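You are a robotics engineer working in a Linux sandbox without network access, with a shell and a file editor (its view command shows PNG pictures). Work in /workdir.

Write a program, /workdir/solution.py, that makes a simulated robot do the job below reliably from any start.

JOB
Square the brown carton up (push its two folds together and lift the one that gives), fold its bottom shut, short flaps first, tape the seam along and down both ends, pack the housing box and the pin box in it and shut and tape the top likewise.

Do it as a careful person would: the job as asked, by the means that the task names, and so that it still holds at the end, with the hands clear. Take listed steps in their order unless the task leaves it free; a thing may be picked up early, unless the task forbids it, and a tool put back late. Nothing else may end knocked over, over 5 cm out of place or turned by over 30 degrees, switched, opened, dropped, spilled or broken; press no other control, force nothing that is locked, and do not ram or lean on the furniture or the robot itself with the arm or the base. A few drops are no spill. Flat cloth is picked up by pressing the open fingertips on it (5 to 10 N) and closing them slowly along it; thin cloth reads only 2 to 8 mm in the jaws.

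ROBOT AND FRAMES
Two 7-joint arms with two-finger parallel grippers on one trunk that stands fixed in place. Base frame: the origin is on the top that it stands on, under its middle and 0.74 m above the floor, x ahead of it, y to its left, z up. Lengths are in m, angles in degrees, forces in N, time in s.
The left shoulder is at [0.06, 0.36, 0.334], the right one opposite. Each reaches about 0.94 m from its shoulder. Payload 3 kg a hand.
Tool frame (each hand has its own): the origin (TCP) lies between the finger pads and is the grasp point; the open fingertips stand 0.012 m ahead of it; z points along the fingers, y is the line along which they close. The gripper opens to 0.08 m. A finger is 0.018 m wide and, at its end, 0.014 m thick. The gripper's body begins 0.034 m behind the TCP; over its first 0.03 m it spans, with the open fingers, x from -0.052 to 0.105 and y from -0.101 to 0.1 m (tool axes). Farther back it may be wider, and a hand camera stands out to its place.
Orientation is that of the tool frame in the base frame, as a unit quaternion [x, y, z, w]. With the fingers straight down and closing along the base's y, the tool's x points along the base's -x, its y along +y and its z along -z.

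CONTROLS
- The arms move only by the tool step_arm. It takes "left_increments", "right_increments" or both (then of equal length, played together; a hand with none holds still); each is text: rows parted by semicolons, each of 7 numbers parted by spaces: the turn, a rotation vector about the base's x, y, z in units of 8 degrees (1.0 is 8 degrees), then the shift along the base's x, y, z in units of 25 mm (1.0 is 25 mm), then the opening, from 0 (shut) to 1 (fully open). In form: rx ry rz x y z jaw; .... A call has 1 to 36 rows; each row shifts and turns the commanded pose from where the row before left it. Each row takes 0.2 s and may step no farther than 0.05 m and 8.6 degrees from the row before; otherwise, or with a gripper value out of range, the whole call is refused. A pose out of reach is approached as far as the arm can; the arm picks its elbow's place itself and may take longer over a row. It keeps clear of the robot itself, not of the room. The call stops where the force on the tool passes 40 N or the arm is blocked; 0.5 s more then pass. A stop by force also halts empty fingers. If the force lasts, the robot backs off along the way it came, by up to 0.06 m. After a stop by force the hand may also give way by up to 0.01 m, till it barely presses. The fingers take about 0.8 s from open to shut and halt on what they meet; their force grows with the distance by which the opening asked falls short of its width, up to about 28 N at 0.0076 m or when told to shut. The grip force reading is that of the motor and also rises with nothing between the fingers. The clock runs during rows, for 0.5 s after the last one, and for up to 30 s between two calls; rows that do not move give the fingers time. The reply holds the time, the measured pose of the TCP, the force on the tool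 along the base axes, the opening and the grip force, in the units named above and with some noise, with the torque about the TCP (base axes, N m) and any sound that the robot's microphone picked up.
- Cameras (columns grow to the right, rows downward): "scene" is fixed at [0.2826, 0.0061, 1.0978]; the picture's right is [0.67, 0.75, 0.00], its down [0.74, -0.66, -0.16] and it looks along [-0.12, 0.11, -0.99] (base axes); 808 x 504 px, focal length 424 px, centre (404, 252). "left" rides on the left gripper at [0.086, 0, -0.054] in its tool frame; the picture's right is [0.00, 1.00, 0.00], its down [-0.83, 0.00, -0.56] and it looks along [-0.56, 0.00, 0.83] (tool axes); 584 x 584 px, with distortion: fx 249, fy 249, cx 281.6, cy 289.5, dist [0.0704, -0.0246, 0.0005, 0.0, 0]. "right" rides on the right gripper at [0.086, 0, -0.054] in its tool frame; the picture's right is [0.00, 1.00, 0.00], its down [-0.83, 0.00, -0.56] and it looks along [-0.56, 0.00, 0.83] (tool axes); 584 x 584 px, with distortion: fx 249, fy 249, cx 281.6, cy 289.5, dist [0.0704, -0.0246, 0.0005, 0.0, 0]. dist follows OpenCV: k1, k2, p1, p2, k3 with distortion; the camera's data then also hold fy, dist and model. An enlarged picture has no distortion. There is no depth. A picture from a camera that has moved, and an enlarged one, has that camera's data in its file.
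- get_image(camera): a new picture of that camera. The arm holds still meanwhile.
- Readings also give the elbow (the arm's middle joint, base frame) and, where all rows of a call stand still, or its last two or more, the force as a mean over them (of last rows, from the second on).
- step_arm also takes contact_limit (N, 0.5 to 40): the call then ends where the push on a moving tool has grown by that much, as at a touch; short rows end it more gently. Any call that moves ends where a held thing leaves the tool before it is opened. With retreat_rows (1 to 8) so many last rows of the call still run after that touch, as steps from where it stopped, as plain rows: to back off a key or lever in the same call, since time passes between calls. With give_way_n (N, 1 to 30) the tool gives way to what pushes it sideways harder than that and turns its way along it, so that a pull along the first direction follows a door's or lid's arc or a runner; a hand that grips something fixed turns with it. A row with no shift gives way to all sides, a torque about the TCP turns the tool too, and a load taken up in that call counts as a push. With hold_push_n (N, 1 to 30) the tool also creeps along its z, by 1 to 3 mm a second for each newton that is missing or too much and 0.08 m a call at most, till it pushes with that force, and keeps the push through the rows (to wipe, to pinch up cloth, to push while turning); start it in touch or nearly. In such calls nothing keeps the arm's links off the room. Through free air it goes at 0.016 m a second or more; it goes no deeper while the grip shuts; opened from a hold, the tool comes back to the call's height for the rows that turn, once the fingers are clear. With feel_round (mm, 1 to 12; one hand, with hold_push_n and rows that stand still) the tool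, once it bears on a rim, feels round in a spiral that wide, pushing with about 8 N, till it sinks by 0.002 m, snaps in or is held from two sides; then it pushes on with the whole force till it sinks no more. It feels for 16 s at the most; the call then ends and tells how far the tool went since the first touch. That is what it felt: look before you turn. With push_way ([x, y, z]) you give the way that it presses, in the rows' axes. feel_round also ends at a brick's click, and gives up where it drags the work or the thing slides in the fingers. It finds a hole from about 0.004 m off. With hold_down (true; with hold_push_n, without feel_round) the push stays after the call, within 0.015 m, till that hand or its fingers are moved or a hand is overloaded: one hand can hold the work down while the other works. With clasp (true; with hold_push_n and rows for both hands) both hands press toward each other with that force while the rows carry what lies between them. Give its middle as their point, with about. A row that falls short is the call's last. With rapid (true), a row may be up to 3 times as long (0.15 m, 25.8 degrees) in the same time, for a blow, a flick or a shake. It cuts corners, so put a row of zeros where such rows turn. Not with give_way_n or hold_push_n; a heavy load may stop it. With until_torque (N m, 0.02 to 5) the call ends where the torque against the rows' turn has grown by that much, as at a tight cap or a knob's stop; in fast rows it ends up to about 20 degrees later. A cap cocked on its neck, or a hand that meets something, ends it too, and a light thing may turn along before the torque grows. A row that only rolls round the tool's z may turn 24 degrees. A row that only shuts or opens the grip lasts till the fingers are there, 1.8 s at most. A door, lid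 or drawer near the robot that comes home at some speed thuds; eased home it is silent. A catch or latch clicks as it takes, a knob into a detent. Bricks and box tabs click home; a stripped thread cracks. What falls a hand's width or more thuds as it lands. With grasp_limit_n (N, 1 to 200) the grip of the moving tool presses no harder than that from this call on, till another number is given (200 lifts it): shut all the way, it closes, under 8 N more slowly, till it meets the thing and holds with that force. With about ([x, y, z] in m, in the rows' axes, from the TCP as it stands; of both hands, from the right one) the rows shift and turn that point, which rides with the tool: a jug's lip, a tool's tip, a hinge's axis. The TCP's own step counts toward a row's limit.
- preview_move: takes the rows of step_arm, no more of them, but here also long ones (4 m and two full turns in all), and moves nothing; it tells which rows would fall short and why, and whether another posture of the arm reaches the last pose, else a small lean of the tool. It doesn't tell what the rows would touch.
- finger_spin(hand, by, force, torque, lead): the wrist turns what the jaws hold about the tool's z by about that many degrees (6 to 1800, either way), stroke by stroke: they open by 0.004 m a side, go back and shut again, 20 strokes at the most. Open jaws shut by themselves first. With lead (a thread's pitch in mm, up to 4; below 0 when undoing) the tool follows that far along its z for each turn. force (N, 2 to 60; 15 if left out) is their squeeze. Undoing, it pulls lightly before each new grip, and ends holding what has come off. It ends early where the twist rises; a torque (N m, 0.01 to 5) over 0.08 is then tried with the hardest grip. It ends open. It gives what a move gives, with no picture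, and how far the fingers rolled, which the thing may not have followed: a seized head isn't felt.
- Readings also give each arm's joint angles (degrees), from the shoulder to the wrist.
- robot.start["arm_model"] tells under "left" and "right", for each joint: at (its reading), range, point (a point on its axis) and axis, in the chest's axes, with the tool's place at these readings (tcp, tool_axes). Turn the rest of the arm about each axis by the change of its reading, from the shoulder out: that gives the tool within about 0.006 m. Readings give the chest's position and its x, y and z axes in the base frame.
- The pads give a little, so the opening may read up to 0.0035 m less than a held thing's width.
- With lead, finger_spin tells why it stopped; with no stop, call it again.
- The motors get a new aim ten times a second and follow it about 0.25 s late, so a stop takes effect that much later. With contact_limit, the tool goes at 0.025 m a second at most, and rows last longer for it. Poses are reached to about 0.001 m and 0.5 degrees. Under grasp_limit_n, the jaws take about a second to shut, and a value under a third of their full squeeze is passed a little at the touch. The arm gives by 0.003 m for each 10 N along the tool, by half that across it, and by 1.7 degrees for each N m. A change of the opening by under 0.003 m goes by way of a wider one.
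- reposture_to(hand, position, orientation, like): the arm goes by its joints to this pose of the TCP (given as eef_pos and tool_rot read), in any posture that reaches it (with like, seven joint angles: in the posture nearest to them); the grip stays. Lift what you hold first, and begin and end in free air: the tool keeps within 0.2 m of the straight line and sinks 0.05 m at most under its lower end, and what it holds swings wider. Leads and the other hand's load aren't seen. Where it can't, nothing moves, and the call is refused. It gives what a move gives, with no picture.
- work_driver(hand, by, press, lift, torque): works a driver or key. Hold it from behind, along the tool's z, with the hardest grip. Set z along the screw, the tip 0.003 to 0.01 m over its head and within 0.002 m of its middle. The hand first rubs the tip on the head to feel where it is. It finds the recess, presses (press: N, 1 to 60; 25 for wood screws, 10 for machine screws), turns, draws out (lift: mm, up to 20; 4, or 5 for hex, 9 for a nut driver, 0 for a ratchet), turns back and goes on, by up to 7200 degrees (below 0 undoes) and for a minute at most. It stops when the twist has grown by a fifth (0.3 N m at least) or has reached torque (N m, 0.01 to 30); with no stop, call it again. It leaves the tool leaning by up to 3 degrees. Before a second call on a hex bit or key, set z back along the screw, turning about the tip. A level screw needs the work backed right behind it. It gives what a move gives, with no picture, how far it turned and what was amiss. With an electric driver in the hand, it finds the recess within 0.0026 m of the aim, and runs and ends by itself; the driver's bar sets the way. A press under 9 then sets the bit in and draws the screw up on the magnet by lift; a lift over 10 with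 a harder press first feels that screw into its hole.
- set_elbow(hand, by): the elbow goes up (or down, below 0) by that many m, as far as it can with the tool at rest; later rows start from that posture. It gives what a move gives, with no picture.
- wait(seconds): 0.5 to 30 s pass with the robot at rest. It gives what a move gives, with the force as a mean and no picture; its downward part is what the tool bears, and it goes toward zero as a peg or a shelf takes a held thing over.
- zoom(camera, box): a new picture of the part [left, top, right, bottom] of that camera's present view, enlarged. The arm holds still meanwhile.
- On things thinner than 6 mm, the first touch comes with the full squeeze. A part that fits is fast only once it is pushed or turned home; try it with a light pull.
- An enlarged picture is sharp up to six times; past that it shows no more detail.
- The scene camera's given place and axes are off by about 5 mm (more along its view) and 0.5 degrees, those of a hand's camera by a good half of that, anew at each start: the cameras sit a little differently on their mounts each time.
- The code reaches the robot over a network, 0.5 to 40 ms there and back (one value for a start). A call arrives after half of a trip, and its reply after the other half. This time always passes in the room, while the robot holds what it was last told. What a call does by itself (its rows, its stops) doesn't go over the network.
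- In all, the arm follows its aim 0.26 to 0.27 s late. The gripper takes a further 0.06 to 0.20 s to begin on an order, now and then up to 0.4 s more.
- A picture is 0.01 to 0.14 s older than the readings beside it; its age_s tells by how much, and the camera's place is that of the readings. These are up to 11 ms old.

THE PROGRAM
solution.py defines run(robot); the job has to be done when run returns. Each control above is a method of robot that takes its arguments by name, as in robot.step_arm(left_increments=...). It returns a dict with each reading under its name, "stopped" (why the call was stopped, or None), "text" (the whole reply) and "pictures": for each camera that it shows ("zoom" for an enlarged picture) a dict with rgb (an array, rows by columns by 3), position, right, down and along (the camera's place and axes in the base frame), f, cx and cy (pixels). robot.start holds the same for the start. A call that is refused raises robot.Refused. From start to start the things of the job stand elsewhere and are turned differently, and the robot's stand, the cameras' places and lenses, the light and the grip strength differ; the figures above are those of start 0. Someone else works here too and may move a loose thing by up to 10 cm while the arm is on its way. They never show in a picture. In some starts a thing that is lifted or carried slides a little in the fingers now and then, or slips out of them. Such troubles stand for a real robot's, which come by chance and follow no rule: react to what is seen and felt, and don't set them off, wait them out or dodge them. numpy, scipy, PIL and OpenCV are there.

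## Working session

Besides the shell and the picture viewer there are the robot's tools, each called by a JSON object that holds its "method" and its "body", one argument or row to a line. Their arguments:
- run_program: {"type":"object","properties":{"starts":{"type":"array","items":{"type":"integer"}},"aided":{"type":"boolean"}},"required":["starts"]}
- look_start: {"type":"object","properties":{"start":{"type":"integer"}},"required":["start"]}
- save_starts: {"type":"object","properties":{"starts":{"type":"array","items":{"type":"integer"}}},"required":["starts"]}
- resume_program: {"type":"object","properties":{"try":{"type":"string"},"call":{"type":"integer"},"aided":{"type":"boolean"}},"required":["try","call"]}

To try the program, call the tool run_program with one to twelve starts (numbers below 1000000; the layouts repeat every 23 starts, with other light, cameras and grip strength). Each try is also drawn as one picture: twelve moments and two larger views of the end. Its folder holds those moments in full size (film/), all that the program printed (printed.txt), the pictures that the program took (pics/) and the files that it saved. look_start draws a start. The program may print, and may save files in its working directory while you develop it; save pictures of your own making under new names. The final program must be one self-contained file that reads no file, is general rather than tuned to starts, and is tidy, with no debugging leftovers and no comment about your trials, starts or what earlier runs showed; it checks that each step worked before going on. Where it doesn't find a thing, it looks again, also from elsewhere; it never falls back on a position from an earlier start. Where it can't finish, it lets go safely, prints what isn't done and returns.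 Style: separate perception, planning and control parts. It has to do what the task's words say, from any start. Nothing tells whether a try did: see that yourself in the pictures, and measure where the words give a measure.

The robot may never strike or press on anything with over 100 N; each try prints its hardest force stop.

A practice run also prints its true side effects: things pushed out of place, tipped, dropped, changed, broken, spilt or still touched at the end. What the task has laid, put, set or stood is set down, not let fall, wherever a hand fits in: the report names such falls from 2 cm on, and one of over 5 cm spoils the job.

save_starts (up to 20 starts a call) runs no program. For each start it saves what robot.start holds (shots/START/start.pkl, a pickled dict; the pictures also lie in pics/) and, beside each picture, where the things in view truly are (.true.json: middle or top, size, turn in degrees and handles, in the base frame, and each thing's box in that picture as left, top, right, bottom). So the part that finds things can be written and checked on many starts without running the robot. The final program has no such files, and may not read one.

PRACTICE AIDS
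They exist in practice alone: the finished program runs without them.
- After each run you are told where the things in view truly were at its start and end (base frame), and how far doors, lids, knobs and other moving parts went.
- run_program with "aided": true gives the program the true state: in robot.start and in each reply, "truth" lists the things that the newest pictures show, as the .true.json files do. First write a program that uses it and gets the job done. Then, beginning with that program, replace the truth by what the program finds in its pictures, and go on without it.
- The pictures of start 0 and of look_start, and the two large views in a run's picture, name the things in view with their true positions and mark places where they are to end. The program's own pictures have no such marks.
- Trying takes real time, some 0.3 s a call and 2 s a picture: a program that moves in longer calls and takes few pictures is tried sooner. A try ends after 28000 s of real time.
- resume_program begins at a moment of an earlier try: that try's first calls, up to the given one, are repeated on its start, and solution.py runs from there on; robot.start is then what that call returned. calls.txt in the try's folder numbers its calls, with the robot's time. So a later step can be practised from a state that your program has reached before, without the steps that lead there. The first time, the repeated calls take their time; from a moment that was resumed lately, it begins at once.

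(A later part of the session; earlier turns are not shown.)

```bash
cd /workdir; sed -i "/if 'lie' not in b.__dict__/d" dev/drive.py; cat src/a_base.py src/b_shapes.py
```

```text
"""Square up a flat carton, tape its bottom, pack two boxes into it and tape its top.

Parts, in this order: geometry, the robot's body, the things' shapes, perception,
planning, control, and the job itself. Lengths are in m, angles in degrees, and
poses are 4 x 4 matrices in the base frame.
"""
import itertools
import re
from contextlib import contextmanager, suppress
from dataclasses import dataclass, field, replace

import cv2
import numpy as np
from scipy.ndimage import map_coordinates
from scipy.spatial.transform import Rotation


class Trouble(Exception):
    """A step has not worked."""


class Blocked(Trouble):
    """A move could not be made as planned. What the hand holds is still in it."""


class Slipped(Trouble):
    """A held thing has left the fingers."""


# ======================================================================================
# Geometry
# ======================================================================================

X, Y, Z = np.eye(3)
MIRROR = np.diag([1.0, -1.0, 1.0, 1.0])


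def vec(*values):
    return np.array(values, float)


def cos(angle):
    return np.cos(np.radians(angle))


def sin(angle):
    return np.sin(np.radians(angle))


def wrap(angle, period=360):
    return (angle + period / 2) % period - period / 2


def turn(axis, angle):
    return Rotation.from_rotvec(np.asarray(axis) * np.radians(angle)).as_matrix()


def axes(z, x):
    """The orientation whose z points along z and whose x is nearest to x."""
    z = z / np.linalg.norm(z)
    x = x - z * (x @ z)
    x = x / np.linalg.norm(x)
    return np.column_stack([x, np.cross(z, x), z])


def pose(place=(0, 0, 0), rotation=np.eye(3)):
    result = np.eye(4)
    result[:3, :3], result[:3, 3] = rotation, place
    return result


def flat_pose(x, y, yaw):
    return pose((x, y, 0), turn(Z, yaw))


def yaw_of(frame):
    return np.degrees(np.arctan2(frame[1, 0], frame[0, 0]))


def moved(frame, shift):
    return pose(shift) @ frame


def carry_points(frame, points):
    return np.asarray(points) @ frame[:3, :3].T + frame[:3, 3]


def mirrored(frame, side):
    """The frame itself for the left side (+1), its mirror image for the right (-1)."""
    return frame if side > 0 else MIRROR @ frame @ MIRROR


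def difference(start, end):
    """Shift and rotation vector (degrees) that lead from one pose to another."""
    spin = Rotation.from_matrix(end[:3, :3] @ start[:3, :3].T).as_rotvec(degrees=True)
    return end[:3, 3] - start[:3, 3], spin


def steps_between(start, end, stride, swing):
    shift, spin = difference(start, end)
    return max(1, int(np.ceil(max(np.linalg.norm(shift) / stride, np.linalg.norm(spin) / swing) - 1e-6)))


def subdivide(way, stride, swing):
    poses = [way[0]]
    for start, end in zip(way, way[1:]):
        shift, spin = difference(start, end)
        count = steps_between(start, end, stride, swing)
        for part in np.arange(1, count + 1) / count:
            poses.append(pose(start[:3, 3] + shift * part, turn(spin, part) @ start[:3, :3]))
    return poses


def cuboid(low, high):
    return np.array(list(itertools.product(*zip(low, high))), float)


# ======================================================================================
# The robot's body
# ======================================================================================

LEFT, RIGHT = 1, -1                      # an arm is named by its side; -arm is the other one
ARM_NAME = {LEFT: "left", RIGHT: "right"}
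SHOULDER = vec(0.06, -0.36, 0.334)       # of the right arm; the left one is its mirror image
JOINT_LOW = vec(-164, -99, -164, 6, -164, -33, -209)
JOINT_HIGH = vec(164, 99, 164, 174, 164, 179, 119)
UPPER_ARM, ELBOW_STEP, FOREARM, WRIST_STEP, TOOL_LENGTH = 0.316, 0.0825, 0.384, 0.088, 0.207
REST = vec(0, -40, 0, 100, 0, 80, -20)   # high above the table, out of the other arm's way
JAW_SPAN, FINGER_TIP, FINGER_THICKNESS, FINGER_HALF_WIDTH = 0.08, 0.012, 0.014, 0.009

# Spheres (x, y, z, radius) that cover the hand (tool frame) and the fixed parts (base frame).
HAND_SPHERES = np.array([[0, y, -0.066, 0.034] for y in (-0.068, -0.034, 0, 0.034, 0.068)]
                        + [[0.088, 0, -0.058, 0.02], [0.055, 0, -0.07, 0.014], [-0.04, 0, -0.064, 0.02]]
                        + [[0, y, -0.012, 0.014] for y in (-0.045, 0, 0.045)])
BASE_SPHERES = np.array([[x, y, z, r] for y in (-0.36, 0.36) for x, z, r in (
    (0.06, 0.05, 0.094), (0.06, 0.12, 0.088), (0.06, 0.19, 0.056), (0.06, 0.26, 0.056), (-0.02, 0.06, 0.08))])
POST_SPHERES = np.array([[0, 0, 0.03, 0.055], [0, 0, 0.08, 0.055], [0.03, 0, 0.14, 0.035],
                         [-0.03, 0, 0.14, 0.04], [-0.09, 0, 0.14, 0.04], [-0.15, 0, 0.95, 0.1]]
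                        + [[0.018 - 0.24 * z, 0, z, 0.03] for z in np.arange(0.18, 0.9, 0.04)])
WEB, ELBOW, FORE, WRIST, HAND, LOAD = 5, 7, 9, 14, 20, 31      # where these parts begin in an arm's list of spheres
NO_LOAD = np.zeros((0, 4))


def _about(axis, radians):
    i, j = (axis + 1) % 3, (axis + 2) % 3
    result = np.zeros(np.shape(radians) + (3, 3))
    result[..., axis, axis] = 1
    result[..., i, i] = result[..., j, j] = np.cos(radians)
    result[..., j, i] = np.sin(radians)
    result[..., i, j] = -result[..., j, i]
    return result


class Chain:
    """The right arm's links for one posture or for an array of postures."""

    def __init__(self, joints):
        angles = np.radians(np.asarray(joints, float))
        self.turns = [_about(2, angles[..., 0])]
        for i in range(1, 7):
            self.turns.append(self.turns[-1] @ _about(1 if i % 2 else 2, angles[..., i]))
        upper, fore, wrist = self.turns[2], self.turns[3], self.turns[5]
        self.elbow = SHOULDER + upper[..., 2] * UPPER_ARM + upper[..., 0] * ELBOW_STEP
        self.wrist = self.elbow - fore[..., 0] * ELBOW_STEP + fore[..., 2] * FOREARM
        self.flange = self.wrist - wrist[..., 0] * WRIST_STEP
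        self.tcp = self.flange + wrist[..., 2] * TOOL_LENGTH
        self.axes = np.stack([r[..., 1 if i % 2 else 2] for i, r in enumerate(self.turns)], -2)

    def jacobian(self):
        shoulder = np.broadcast_to(SHOULDER, self.tcp.shape)
        pivots = np.stack([shoulder] * 3 + [self.elbow, self.wrist, self.wrist, self.flange], -2)
        shifts = np.cross(self.axes, self.tcp[..., None, :] - pivots)
        return np.concatenate([shifts, 0.3 * self.axes], -1).swapaxes(-1, -2)


def tool_pose(arm, joints):
    chain = Chain(joints)
    return mirrored(pose(chain.tcp, chain.turns[6]), -arm)


def arm_spheres(arm, joints, load=NO_LOAD):
    """Centres and radii of the spheres that cover an arm, its hand and what the hand holds."""
    chain = Chain(joints)
    _, lift, upper, bend, fore, side, roll = np.moveaxis(chain.axes, -2, 0)
    links = ([(SHOULDER + lift * d, 0.065) for d in (0.06, -0.06)]
             + [(SHOULDER + upper * d, 0.06) for d in (0.1, 0.17, 0.24)]
             + [(SHOULDER + upper * 0.075 + lift * d, 0.058) for d in (0.045, -0.045)]
             + [(chain.elbow + bend * d, 0.062) for d in (0.05, -0.05)]
             + [(chain.wrist - fore * d + side * s, r) for d, s, r in (
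                 (0.31, 0, 0.06), (0.23, 0, 0.06), (0.17, 0.05, 0.045), (0.12, 0.08, 0.035),
                 (0.06, 0.08, 0.04), (0, 0.075, 0.052), (0, 0, 0.055))]
             + [(chain.flange + roll * d, 0.047) for d in (-0.04, 0.01, 0.06, 0.09)])
    flip = vec(1, -arm, 1)
    held = np.vstack([HAND_SPHERES, load])
    on_tool = chain.tcp[..., None, :] + (held[:, :3] * flip) @ chain.turns[6].swapaxes(-1, -2)
    centres = np.concatenate([np.stack([c for c, _ in links], -2), on_tool], -2)
    return centres * flip, np.r_[[r for _, r in links], held[:, 3]]


def joint_margin(joints):
    return np.minimum(joints - JOINT_LOW, JOINT_HIGH - joints).min(-1)


def postures(arm, tool, spacing=10):
    """Postures that reach a pose, about `spacing` degrees apart (closed form over the last joint)."""
    tool = mirrored(tool, -arm)
    q7 = np.radians(np.arange(JOINT_LOW[6], JOINT_HIGH[6], 0.5))
    r6 = tool[:3, :3] @ _about(2, -q7)
    wrist = tool[:3, 3] - tool[:3, 2] * TOOL_LENGTH + r6[..., 0] * WRIST_STEP - SHOULDER
    upper, fore = np.hypot(UPPER_ARM, ELBOW_STEP), np.hypot(FOREARM, ELBOW_STEP)
    found = []
    with np.errstate(invalid="ignore", divide="ignore"):
        q4 = (np.arccos(((wrist ** 2).sum(1) - upper ** 2 - fore ** 2) / (2 * upper * fore))
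              + np.arctan2(ELBOW_STEP, UPPER_ARM) + np.arctan2(ELBOW_STEP, FOREARM))
        across = ELBOW_STEP * (np.cos(q4) - 1) - UPPER_ARM * np.sin(q4)
        along = ELBOW_STEP * np.sin(q4) + UPPER_ARM * np.cos(q4) + FOREARM
        w6 = np.einsum("nji,nj->ni", r6, wrist)
        for bend, lean in itertools.product((1, -1), repeat=2):
            q6 = np.arctan2(-w6[:, 0], w6[:, 2]) + bend * np.arccos(along / np.hypot(w6[:, 0], w6[:, 2]))
            r5 = r6 @ _about(1, -q6)
            w5 = np.einsum("nji,nj->ni", r5, wrist)
            q5 = np.arctan2(-w5[:, 1] / across, w5[:, 0] / across)
            r3 = r5 @ _about(2, -q5) @ _about(1, -q4)
            q1 = np.arctan2(lean * r3[:, 1, 2], lean * r3[:, 0, 2])
            q2 = lean * np.arccos(np.clip(r3[:, 2, 2], -1, 1))
            q3 = np.arctan2(lean * r3[:, 2, 1], -lean * r3[:, 2, 0])
            q6 = (q6 + np.pi / 2) % (2 * np.pi) - np.pi / 2
            last = None
            joints = np.degrees(np.c_[q1, q2, q3, q4, q5, q6, q7])
            for candidate in joints[joint_margin(joints) > 3]:
                if last is None or np.abs(candidate - last).max() > spacing:
                    found.append(candidate)
                    last = candidate
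    return np.reshape(found, (-1, 7))


def follow(arm, starts, poses):
    """How the arm tracks poses from each start posture: joint paths and the worst pose errors."""
    joints, path, worst = np.array(starts, float), [], 0
    for target in poses:
        target = mirrored(target, -arm)
        for _ in range(2):
            chain = Chain(joints)
            jacobian, off = chain.jacobian(), target[:3, :3] @ chain.turns[6].swapaxes(-1, -2)
            twist = (off - off.swapaxes(-1, -2))[:, [2, 0, 1], [1, 2, 0]]
            error = np.c_[target[:3, 3] - chain.tcp, 0.15 * twist]
            gram = jacobian @ jacobian.swapaxes(-1, -2) + 2e-5 * np.eye(6)
            step = np.degrees(jacobian.swapaxes(-1, -2) @ np.linalg.solve(gram, error[..., None]))[..., 0]
            joints = joints + step / np.maximum(1, np.abs(step).max(1, keepdims=True) / 8)
        path.append(joints)
        worst = np.maximum(worst, np.linalg.norm(error, axis=1))
    return np.stack(path, 1), worst
# ======================================================================================
# The things' shapes: each is a list of convex solids, given by their corners
# ======================================================================================

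GUN, CARTON = "tape gun", "carton"

LENGTH, WIDTH, BOARD, FLAP = 0.24, 0.17, 0.004, 0.086      # the carton, between its hinges
SHORT_HINGE, LONG_HINGE = 0.047, 0.0505                     # from the walls' middle
OPEN_END, SHUT_END = LONG_HINGE + FLAP, LONG_HINGE + BOARD
UPRIGHT_MIDDLE = SHUT_END - 0.002                           # the shut bottom gives a little
SHORT_FLAPS, LONG_FLAPS = ("+y", "-y"), ("+x", "-x")
SPRUNG, CREASED = 46, 95                                    # where a flap rests once folded level, and once pinched
FOLDED = 35                                                 # a flap bent less than this has not been down

BOX_SIZE = {"housing box": vec(0.125, 0.054, 0.03), "pin box": vec(0.085, 0.056, 0.04)}
BOX_COLOUR = {"housing box": "blue", "pin box": "green"}

LEAFLET_WIDTH, LEAFLET_HEIGHT, LEAFLET_LEAN = 0.42, 0.3, 28

# The gun's frame: x toward its nose, z up as it lies, the origin at half its thickness.
GUN_HALF_THICKNESS = 0.029
ROLLER, ROLLER_RADIUS = vec(0.1415, -0.049, 0), 0.012
ROLL, ROLL_RADIUS = vec(0.0375, 0.011, 0), 0.0535
HANDLE = cuboid((-0.152, -0.026, -0.015), (-0.018, -0.004, 0.015))
GUN_SPHERES = np.array([[x, -0.015, 0, 0.02] for x in (-0.135, -0.1, -0.07)]
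                       + [[*ROLL + 0.028 * vec(cos(a), sin(a), 0), 0.031] for a in range(0, 360, 60)]
                       + [[0.1, -0.03, 0, 0.03], [*ROLLER, 0.025]])


def tube_section(opening):
    """Hinges (y, z) of the carton on its long wall: near fold, foot, far fold, shoulder."""
    rise = WIDTH * vec(cos(opening), sin(opening))
    near, foot = vec(-LENGTH / 2, BOARD), vec(LENGTH / 2, BOARD)
    return np.array([near, foot, foot + rise, near + rise])


def tube_shape(opening, side):
    """The carton on its long wall, with the fold that gives on the given side."""
    hinges, slant = tube_section(opening), vec(sin(opening), -cos(opening)) / 4
    outward = BOARD * np.array([(0, -1), slant, (0, 1), -slant])
    corners = np.vstack([hinges + outward, np.roll(hinges, -1, 0) + outward])
    return [np.array([[x, side * y, z] for x in (-OPEN_END, OPEN_END) for y, z in corners])]


@dataclass
class Carton:
    """The carton on end. Its seam runs along its y, and `bends` are those of the upper flaps."""
    x: float
    y: float
    yaw: float
    middle: float                        # height of the walls' middle
    shear: float = 0.0
    bends: dict = field(default_factory=lambda: dict.fromkeys(SHORT_FLAPS + LONG_FLAPS, 0.0))

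    @property
    def frame(self):
        return flat_pose(self.x, self.y, self.yaw)

    @property
    def top(self):
        return self.middle + SHUT_END

    @property
    def shut(self):
        return replace(self, bends=dict.fromkeys(self.bends, 90.0))

    def hinge(self, flap):
        """A flap's hinge in the carton's frame: x runs along it, y points into the carton."""
        sign, across = (1 if flap[0] == "+" else -1), turn(Z, self.shear) @ X
        if flap in SHORT_FLAPS:
            return pose(sign * Y * LENGTH / 2 + Z * (self.middle + SHORT_HINGE), axes(Z, -sign * across))
        return pose(sign * across * WIDTH / 2 + Z * (self.middle + LONG_HINGE), axes(Z, sign * Y))

    def boards(self):
        """The four walls, then the four upper flaps: each as a frame and its corners in that frame."""
        walls, flaps = [], []
        for flap, bend in self.bends.items():
            hinge = self.frame @ self.hinge(flap)
            half = (WIDTH if flap in SHORT_FLAPS else LENGTH) / 2
            walls.append((hinge, cuboid((-half, -BOARD, -hinge[2, 3]), (half, 0, 0))))
            flaps.append((hinge @ pose(rotation=turn(X, -bend)), cuboid((0.002 - half, -BOARD, 0), (half - 0.002, 0, FLAP))))
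        return walls + flaps

    def shape(self):
        solids = [carry_points(*board) for board in self.boards()]
        return [np.vstack(solids[:4])] + solids[4:]


def box_shape(size):
    return [cuboid(size * (-0.5, -0.5, 0), size * (0.5, 0.5, 1))]


def gun_shape():
    rim = [ROLL + ROLL_RADIUS * vec(cos(a), sin(a), 0) + Z * z for a in range(0, 360, 15) for z in (-0.024, 0.024)]
    return [HANDLE, np.array(rim)]
```

```bash
cd /workdir; cat src/c_see.py; python3 dev/build.py x; python3 -m pyflakes solution.py 2>&1 | head; awk 'length>140' solution.py | wc -l; grep -n "open(\|pickle\|truth\|import " solution.py
```

```text
# ======================================================================================
# Perception
# ======================================================================================

@dataclass
class Colour:
    low: float                           # hue in degrees, in the plane of log red/green and log blue/green
    high: float
    least_tint: float
    convex: bool = False                 # are its patches
    fringe: float = 2                    # pixels that blur may take off a patch


COLOURS = {"brown": Colour(-72, -35, 0.26, fringe=5), "red": Colour(-25, 15, 0.33), "gun": Colour(-68, 15, 0.22),
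           "green": Colour(170, 225, 0.2, convex=True), "blue": Colour(90, 135, 0.24, convex=True)}
BLEED = 2                                # pixels that blur may add to a patch


def tint_of(rgb):
    """Each pixel's colour as a complex number, with the picture's grey at zero."""
    light = np.log(cv2.GaussianBlur(rgb.astype(np.float32), (0, 0), 0.8) + 6)
    tint = light[..., 0] - light[..., 1] + 1j * (light[..., 2] - light[..., 1])
    pale = tint[(rgb[..., 1] > 50) & (rgb.max(-1) < 245) & (np.abs(tint + 0.07j) < 0.22)]
    if len(pale) < 500:
        return tint
    grey = np.median(pale.real) + 1j * np.percentile(pale.imag, 75)
    return tint - pale[np.argsort(np.abs(pale - grey))[:len(pale) // 3]].mean()


class View:
    """A picture, its camera, and the spheres of the robot that may hide things in it."""

    def __init__(self, picture, blockers, correction=np.eye(4)):
        self.rgb = np.asarray(picture["rgb"])
        self.tint = tint_of(self.rgb)
        self.frame = pose(picture["position"], np.column_stack([picture[k] for k in ("right", "down", "along")])) @ correction
        self.focal = vec(picture["f"], picture.get("fy", picture["f"]))
        self.centre = vec(picture["cx"], picture["cy"])
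        self.lens = picture.get("dist", (0, 0, 0, 0, 0))
        self.blockers = blockers
        self._masks, self._distances = {}, {}

    def _plane(self, points):
        local = (points - self.frame[:3, 3]) @ self.frame[:3, :3]
        return local[..., :2] / np.maximum(local[..., 2:], 1e-3)

    def pixels(self, points):
        plane = self._plane(points)
        r2 = np.minimum((plane ** 2).sum(-1, keepdims=True), 3.0)
        k1, k2, p1, p2, k3 = self.lens
        skew = vec(p2, p1)
        plane = plane * (1 + r2 * (k1 + r2 * (k2 + r2 * k3)) + 2 * (plane @ skew)[..., None]) + r2 * skew
        return self.centre + self.focal * plane

    def read(self, image, points):
        """An image's values where the points appear."""
        columns, rows = np.moveaxis(self.pixels(points), -1, 0)
        return map_coordinates(image, [rows, columns], order=1, mode="nearest")

    def framed(self, points):
        pixels = self.pixels(points)
        return np.all((pixels > 4) & (pixels < vec(*self.rgb.shape[1::-1]) - 5), -1)

    def shows(self, points):
        """Which of the points lie in the picture with no part of the robot before them."""
        rays, centres = points - self.frame[:3, 3], self.blockers[:, :3] - self.frame[:3, 3]
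        nearest = np.clip(rays @ centres.T / (rays ** 2).sum(1)[:, None], 0, 1)
        misses = np.linalg.norm(rays[:, None] * nearest[..., None] - centres, axis=-1) > self.blockers[:, 3]
        return self.framed(points) & misses.all(1)

    def mask(self, colour):
        if colour not in self._masks:
            wanted = COLOURS[colour]
            hue = (np.degrees(np.angle(self.tint)) - wanted.low) % 360
            raw = ((hue < wanted.high - wanted.low) & (np.abs(self.tint) > wanted.least_tint)).astype(np.uint8)
            raw = cv2.morphologyEx(raw, cv2.MORPH_CLOSE, np.ones((5, 5), np.uint8))
            filled = np.zeros_like(raw)
            for contour in cv2.findContours(raw, cv2.RETR_EXTERNAL, cv2.CHAIN_APPROX_SIMPLE)[0]:
                if cv2.contourArea(contour) > 20:
                    cv2.fillPoly(filled, [cv2.convexHull(contour) if wanted.convex else contour], 1)
            self._masks[colour] = filled
        return self._masks[colour]

    def edge_distance(self, colour, points):
        """How many pixels the points lie outside the colour's patches (negative inside)."""
        if colour not in self._distances:
            mask = self.mask(colour)
            inside, outside = (cv2.distanceTransform(m, cv2.DIST_L2, cv2.DIST_MASK_PRECISE) for m in (mask, 1 - mask))
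            signed = np.clip(np.where(mask > 0, 0.5 - inside, outside - 0.5), -500, 500)
            self._distances[colour] = cv2.GaussianBlur(signed, (0, 0), 1.0)
        return self.read(self._distances[colour], points)

    def outline(self, solids):
        """Points on the solids' common outline, as weights of their corners."""
        flat = [(self._plane(solid) * self.focal).astype(np.float32) for solid in solids]
        rings = [cv2.convexHull(points, returnPoints=False)[:, 0] for points in flat]
        firsts = np.cumsum([0] + [len(solid) for solid in solids])
        weights = []
        for solid, points, ring, first in zip(solids, flat, rings, firsts):
            others = [p[r] for p, r in zip(flat, rings) if p is not points]
            for a, b in zip(ring, np.roll(ring, -1)):
                edge = points[b] - points[a]
                outward = vec(edge[1], -edge[0]) / (np.linalg.norm(edge) + 1e-9)
                count = int(min(np.linalg.norm(edge) / 5, 50) + 0.5)
                for part in (np.arange(count) + 0.5) / max(count, 1):
                    probe = self._plane(solid[a] * (1 - part) + solid[b] * part) * self.focal + 2.5 * outward
                    if all(cv2.pointPolygonTest(other, tuple(probe), False) < 0 for other in others):
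                        weights.append(np.zeros(firsts[-1]))
                        weights[-1][[first + a, first + b]] = 1 - part, part
        return np.reshape(weights, (-1, firsts[-1]))

    def patches(self, colour, height, least_area):
        """The colour's patches, taken to lie at a height: corners (x, y) of each, largest first."""
        cell = 0.004
        grid = np.stack([*np.mgrid[-0.3:0.8:cell, -0.95:0.95:cell]], -1)
        points = np.dstack([grid, np.full(grid.shape[:2], height)])
        top_view = (self.read(self.mask(colour), points) * self.framed(points)).astype(np.uint8)
        contours = cv2.findContours(top_view, cv2.RETR_EXTERNAL, cv2.CHAIN_APPROX_SIMPLE)[0]
        large = [c for c in contours if cv2.contourArea(c) * cell ** 2 > least_area]
        return [grid[c[:, 0, 1], c[:, 0, 0]].astype(np.float32) for c in sorted(large, key=cv2.contourArea)[::-1]]


@dataclass
class Match:
    values: np.ndarray
    agreement: float                     # share of the visible outline that lies on the colour's edge
    visible: float                       # share of the outline that is in view
    stray: float = 1.0                   # share of the visible outline that lies far from that edge
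    size: np.ndarray = None              # of a box, as it lies

    def good(self, agreement=0.7, visible=0.6):
        return self.agreement >= agreement and self.visible >= visible


def fit(view, colour, shape_of, guess, spread, reach=20):
    """Lays a shape's outline on the edge of a colour, by robust Gauss-Newton steps.

    shape_of(values) gives the solids, and `spread` tells how far each value may be from
    its guess. Edges farther than about `reach` pixels don't draw the outline.
    """
    def misses(trial):
        return view.edge_distance(colour, shown @ np.vstack(shape_of(trial)))

    guess, spread = np.array(guess, float), np.array(spread, float)
    values = guess.copy()
    for scale in np.r_[np.geomspace(reach, 1.2, 12), 1.2, 1.2]:
        solids = shape_of(values)
        outline, corners = view.outline(solids), np.vstack(solids)
        shown = outline[view.shows(outline @ corners)]
        if len(shown) < 12:
            return Match(values, 0.0, 0.0)
        now = misses(values)
        slopes = np.column_stack([(misses(values + 0.01 * step) - now) / 0.01 for step in np.diag(spread)])
        now = now - np.clip(np.median(now), -BLEED, COLOURS[colour].fringe)
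        trust = 1 / (scale * 1.5 * (1 + (now / scale / 1.5) ** 2)) ** 2
        values = values - spread * np.linalg.solve(slopes.T @ (slopes * trust[:, None]) + np.eye(len(guess)),
                                                   slopes.T @ (trust * now) + (values - guess) / spread)
    near = max(2.5, 0.0025 * view.focal[0] / np.linalg.norm(corners.mean(0) - view.frame[:3, 3]))
    return Match(values, np.mean(np.abs(now) < near), len(shown) / len(outline), np.mean(np.abs(now) > 8))


def rectangle_of(patch):
    """Middle (x, y) of a patch and the direction of its long side."""
    (x, y), (a, b), angle = cv2.minAreaRect(patch)
    return vec(x, y, angle if a > b else angle + 90)


def placed(frame, solids):
    return [carry_points(frame, solid) for solid in solids]


def fit_on_table(view, colour, solids, guesses, height=0.0):
    """The best match (x, y, yaw) of a rigid shape, tried from each guess."""
    def shape_of(values):
        return placed(moved(flat_pose(*values), Z * height), solids)
    matches = [fit(view, colour, shape_of, guess, (0.04, 0.04, 20)) for guess in guesses]
    return max(matches, key=lambda m: m.agreement * min(m.visible, 0.5), default=Match(np.zeros(3), 0.0, 0.0))


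def find_box(view, colour, size, floor=0.0):
    patches = view.patches(colour, floor + size[2], 0.3 * size[0] * size[1])[:3]
    return replace(fit_on_table(view, colour, box_shape(size), [rectangle_of(patch) for patch in patches], floor), size=size)


def find_gun(view):
    """Takes each red patch for the roll's hub and swings the handle round it."""
    along_handle = np.linspace(HANDLE.mean(0) - X * 0.06, HANDLE.mean(0) + X * 0.06, 12)
    guesses = []
    for patch in view.patches("red", 2 * GUN_HALF_THICKNESS, 0.0015)[:4]:
        hub = rectangle_of(patch)[:2]
        trials = [vec(*(hub - (turn(Z, yaw) @ ROLL)[:2]), yaw) for yaw in range(0, 360, 4)]
        hits = [view.read(view.mask("red"), carry_points(flat_pose(*t), along_handle) + Z * 0.04).mean() for t in trials]
        if max(hits) > 0.3:
            guesses.append(trials[np.argmax(hits)])
    return fit_on_table(view, "gun", gun_shape(), guesses, GUN_HALF_THICKNESS)


def find_flat_carton(view):
    """The flat carton's middle, and the yaw at which its length runs along y."""
    guesses = []
    for patch in view.patches("brown", 2 * BOARD, 0.04)[:2]:
        x, y, yaw = rectangle_of(patch)
        guesses += [(x, y + shift, wrap(yaw, 90)) for shift in (0, -0.05, 0.05)]
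    return fit_on_table(view, "brown", placed(pose(-Y * WIDTH / 2), tube_shape(2, LEFT)), guesses)


def giving_side(view, frame):
    """The side of the fold that gives: the slits in the flat carton's upper layer lie off it."""
    def darkest(side):
        band = np.array([[(x, -side * (LENGTH - WIDTH) / 2 + dy, 3 * BOARD) for dy in np.arange(-0.014, 0.015, 0.001)]
                         for x in np.r_[0.065:0.125:0.01, -0.125:-0.065:0.01]])
        band = carry_points(frame, band)
        shades = view.read(view.rgb[..., 0], band[view.shows(band[:, 14])]).astype(float)
        return np.median(shades.min(1) / (np.median(shades, 1) + 1)) if len(shades) else 1.0
    return min((LEFT, RIGHT), key=darkest)


def find_leaflet(views):
    """Sweeps a leaning sheet through the views till its small brown drawings coincide.

    Returns the sheet's frame and the span along it in which it may stand, or None.
    """
    def drawings(view):
        _, labels, stats, _ = cv2.connectedComponentsWithStats(view.mask("brown"))
        return (stats[:, cv2.CC_STAT_AREA] < 3000)[labels].astype(np.uint8)

    def shared(frame):
        points = carry_points(frame, sheet)
        return sheet[np.all([view.read(mask, points) * view.framed(points) for view, mask in zip(views, masks)], 0), 1]

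    masks = [drawings(view) for view in views]
    sheet = np.array([(0, y, z) for y in np.arange(-0.5, 0.5, 0.008) for z in np.arange(0.03, 0.26, 0.012)])
    frames = [flat_pose(x, 0, yaw) @ pose(rotation=turn(Y, LEAFLET_LEAN))
              for x in np.arange(0.3, 0.6, 0.006) for yaw in range(-24, 25, 2)]
    frame = max(frames, key=lambda f: len(shared(f)))
    found = shared(frame)
    if len(found) < 60:
        return None
    first, last = np.percentile(found, (3, 97))
    return frame, last + 0.02 - LEAFLET_WIDTH, first - 0.02 + LEAFLET_WIDTH


def brown_shifts(view, place):
    """Shifts that lead from a place to itself and to the middle of each large brown patch at its height."""
    return [np.zeros(2)] + [rectangle_of(patch)[:2] - place[:2] for patch in view.patches("brown", place[2], 0.02)[:2]]


def first_good(matches):
    """The first of the matches that leaves no doubt, or else the best one."""
    seen = []
    for match in matches:
        if match.good(0.85):
            return match
        seen.append(match)
    return max(seen, key=lambda match: match.agreement * min(match.visible, 0.6))


def fit_tube(view, frame, side, opening):
    """The carton on its long wall, near a frame: values x, y, yaw and how far it is open."""
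    def shape_of(values):
        return placed(flat_pose(*values[:3]), tube_shape(values[3], side))
    middle = carry_points(frame, tube_shape(opening, side)[0].mean(0))
    return first_good(fit(view, "brown", shape_of, (*frame[:2, 3] + shift, yaw_of(frame), guess), (0.04, 0.04, 15, 10), 40)
                      for shift in brown_shifts(view, middle) for guess in dict.fromkeys((opening, 2, 20, 50, 90)))


def fit_carton(view, guess, doubts=()):
    """The standing carton near a guess, and how well it matches. `doubts` are flaps that may be bent otherwise."""
    def carton_of(values):
        return Carton(*values[:3], guess.middle, values[3], dict(zip(guess.bends, values[4:])))

    def match_with(shift, bends):
        return fit(view, "brown", lambda values: carton_of(values).shape(),
                   [*vec(guess.x, guess.y) + shift, guess.yaw, guess.shear, *bends.values()],
                   [0.04, 0.04, 15, 3 if max(bends.values()) > 80 else 10, *(6 if 10 < b < 80 else 1 for b in bends.values())], 40)

    def likeliest(shift):
        """Other bends than those of the guess have to match clearly better."""
        matches = [match_with(shift, bends) for bends in states]
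        return max(matches, key=lambda m: m.agreement - 2 * m.stray + 0.06 * (m is matches[0]))

    states = [guess.bends] + [{**guess.bends, flap: bend} for flap in doubts
                              for bend in ((0, 22, SPRUNG) if flap in LONG_FLAPS else (0, SPRUNG)) if abs(bend - guess.bends[flap]) > 12]
    if doubts == LONG_FLAPS:
        states += [{**guess.bends, **dict.fromkeys(doubts, bend)} for bend in (SPRUNG, 90)]
    match = first_good(map(likeliest, brown_shifts(view, vec(guess.x, guess.y, guess.top))))
    return carton_of(match.values), match


def camera_correction(view, seen, true):
    """The shift and tilt of a camera, in its own frame, which share the move of a place from `seen` to `true`."""
    seen, true = carry_points(np.linalg.inv(view.frame), [seen, true])
    half = (true - seen) / 2
    return pose(half, turn(np.cross(seen, half) / (seen @ seen), np.degrees(1)))


def tape_share(view, carton, places, across):
    """The share of places on the carton whose colour differs from the bare board on both sides."""
    points = carry_points(carton.frame, [[vec(*place) + X * x for x in (-across, 0, across)] for place in places])
    points = points[view.shows(points.reshape(-1, 3)).reshape(-1, 3).all(1)]
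    if len(points) < len(places) / 2:
        return 0.0
    tint = view.read(cv2.blur(view.tint.real, (5, 5)), points) + 1j * view.read(cv2.blur(view.tint.imag, (5, 5)), points)
    return np.mean(np.abs(tint[:, ::2] - tint[:, 1:2]).min(1) > 0.065)


def seam_taped(view, carton):
    return tape_share(view, carton, [(0, y, carton.top) for y in np.linspace(-0.105, 0.105, 15)], 0.05) > 0.9


def end_taped(view, carton, end):
    places = [(0, end * (LENGTH / 2 + BOARD), carton.top - depth) for depth in np.linspace(0.018, 0.04, 10)]
    return tape_share(view, carton, places, 0.05) > 0.75
python3.13: No module named pyflakes
0
7:import itertools
8:import re
9:from contextlib import contextmanager, suppress
10:from dataclasses import dataclass, field, replace
12:import cv2
13:import numpy as np
14:from scipy.ndimage import map_coordinates
15:from scipy.spatial.transform import Rotation
```

```bash
cd /workdir; rm -rf src_ctx20b; cp -r src src_ctx20b; cp solution.py dev/solution_ctx20b.py; python3 -c "import solution; print(solution.run)"; wc -l solution.py
```

```text
<function run at 0x7f8cfe9856c0>
2061 solution.py
```

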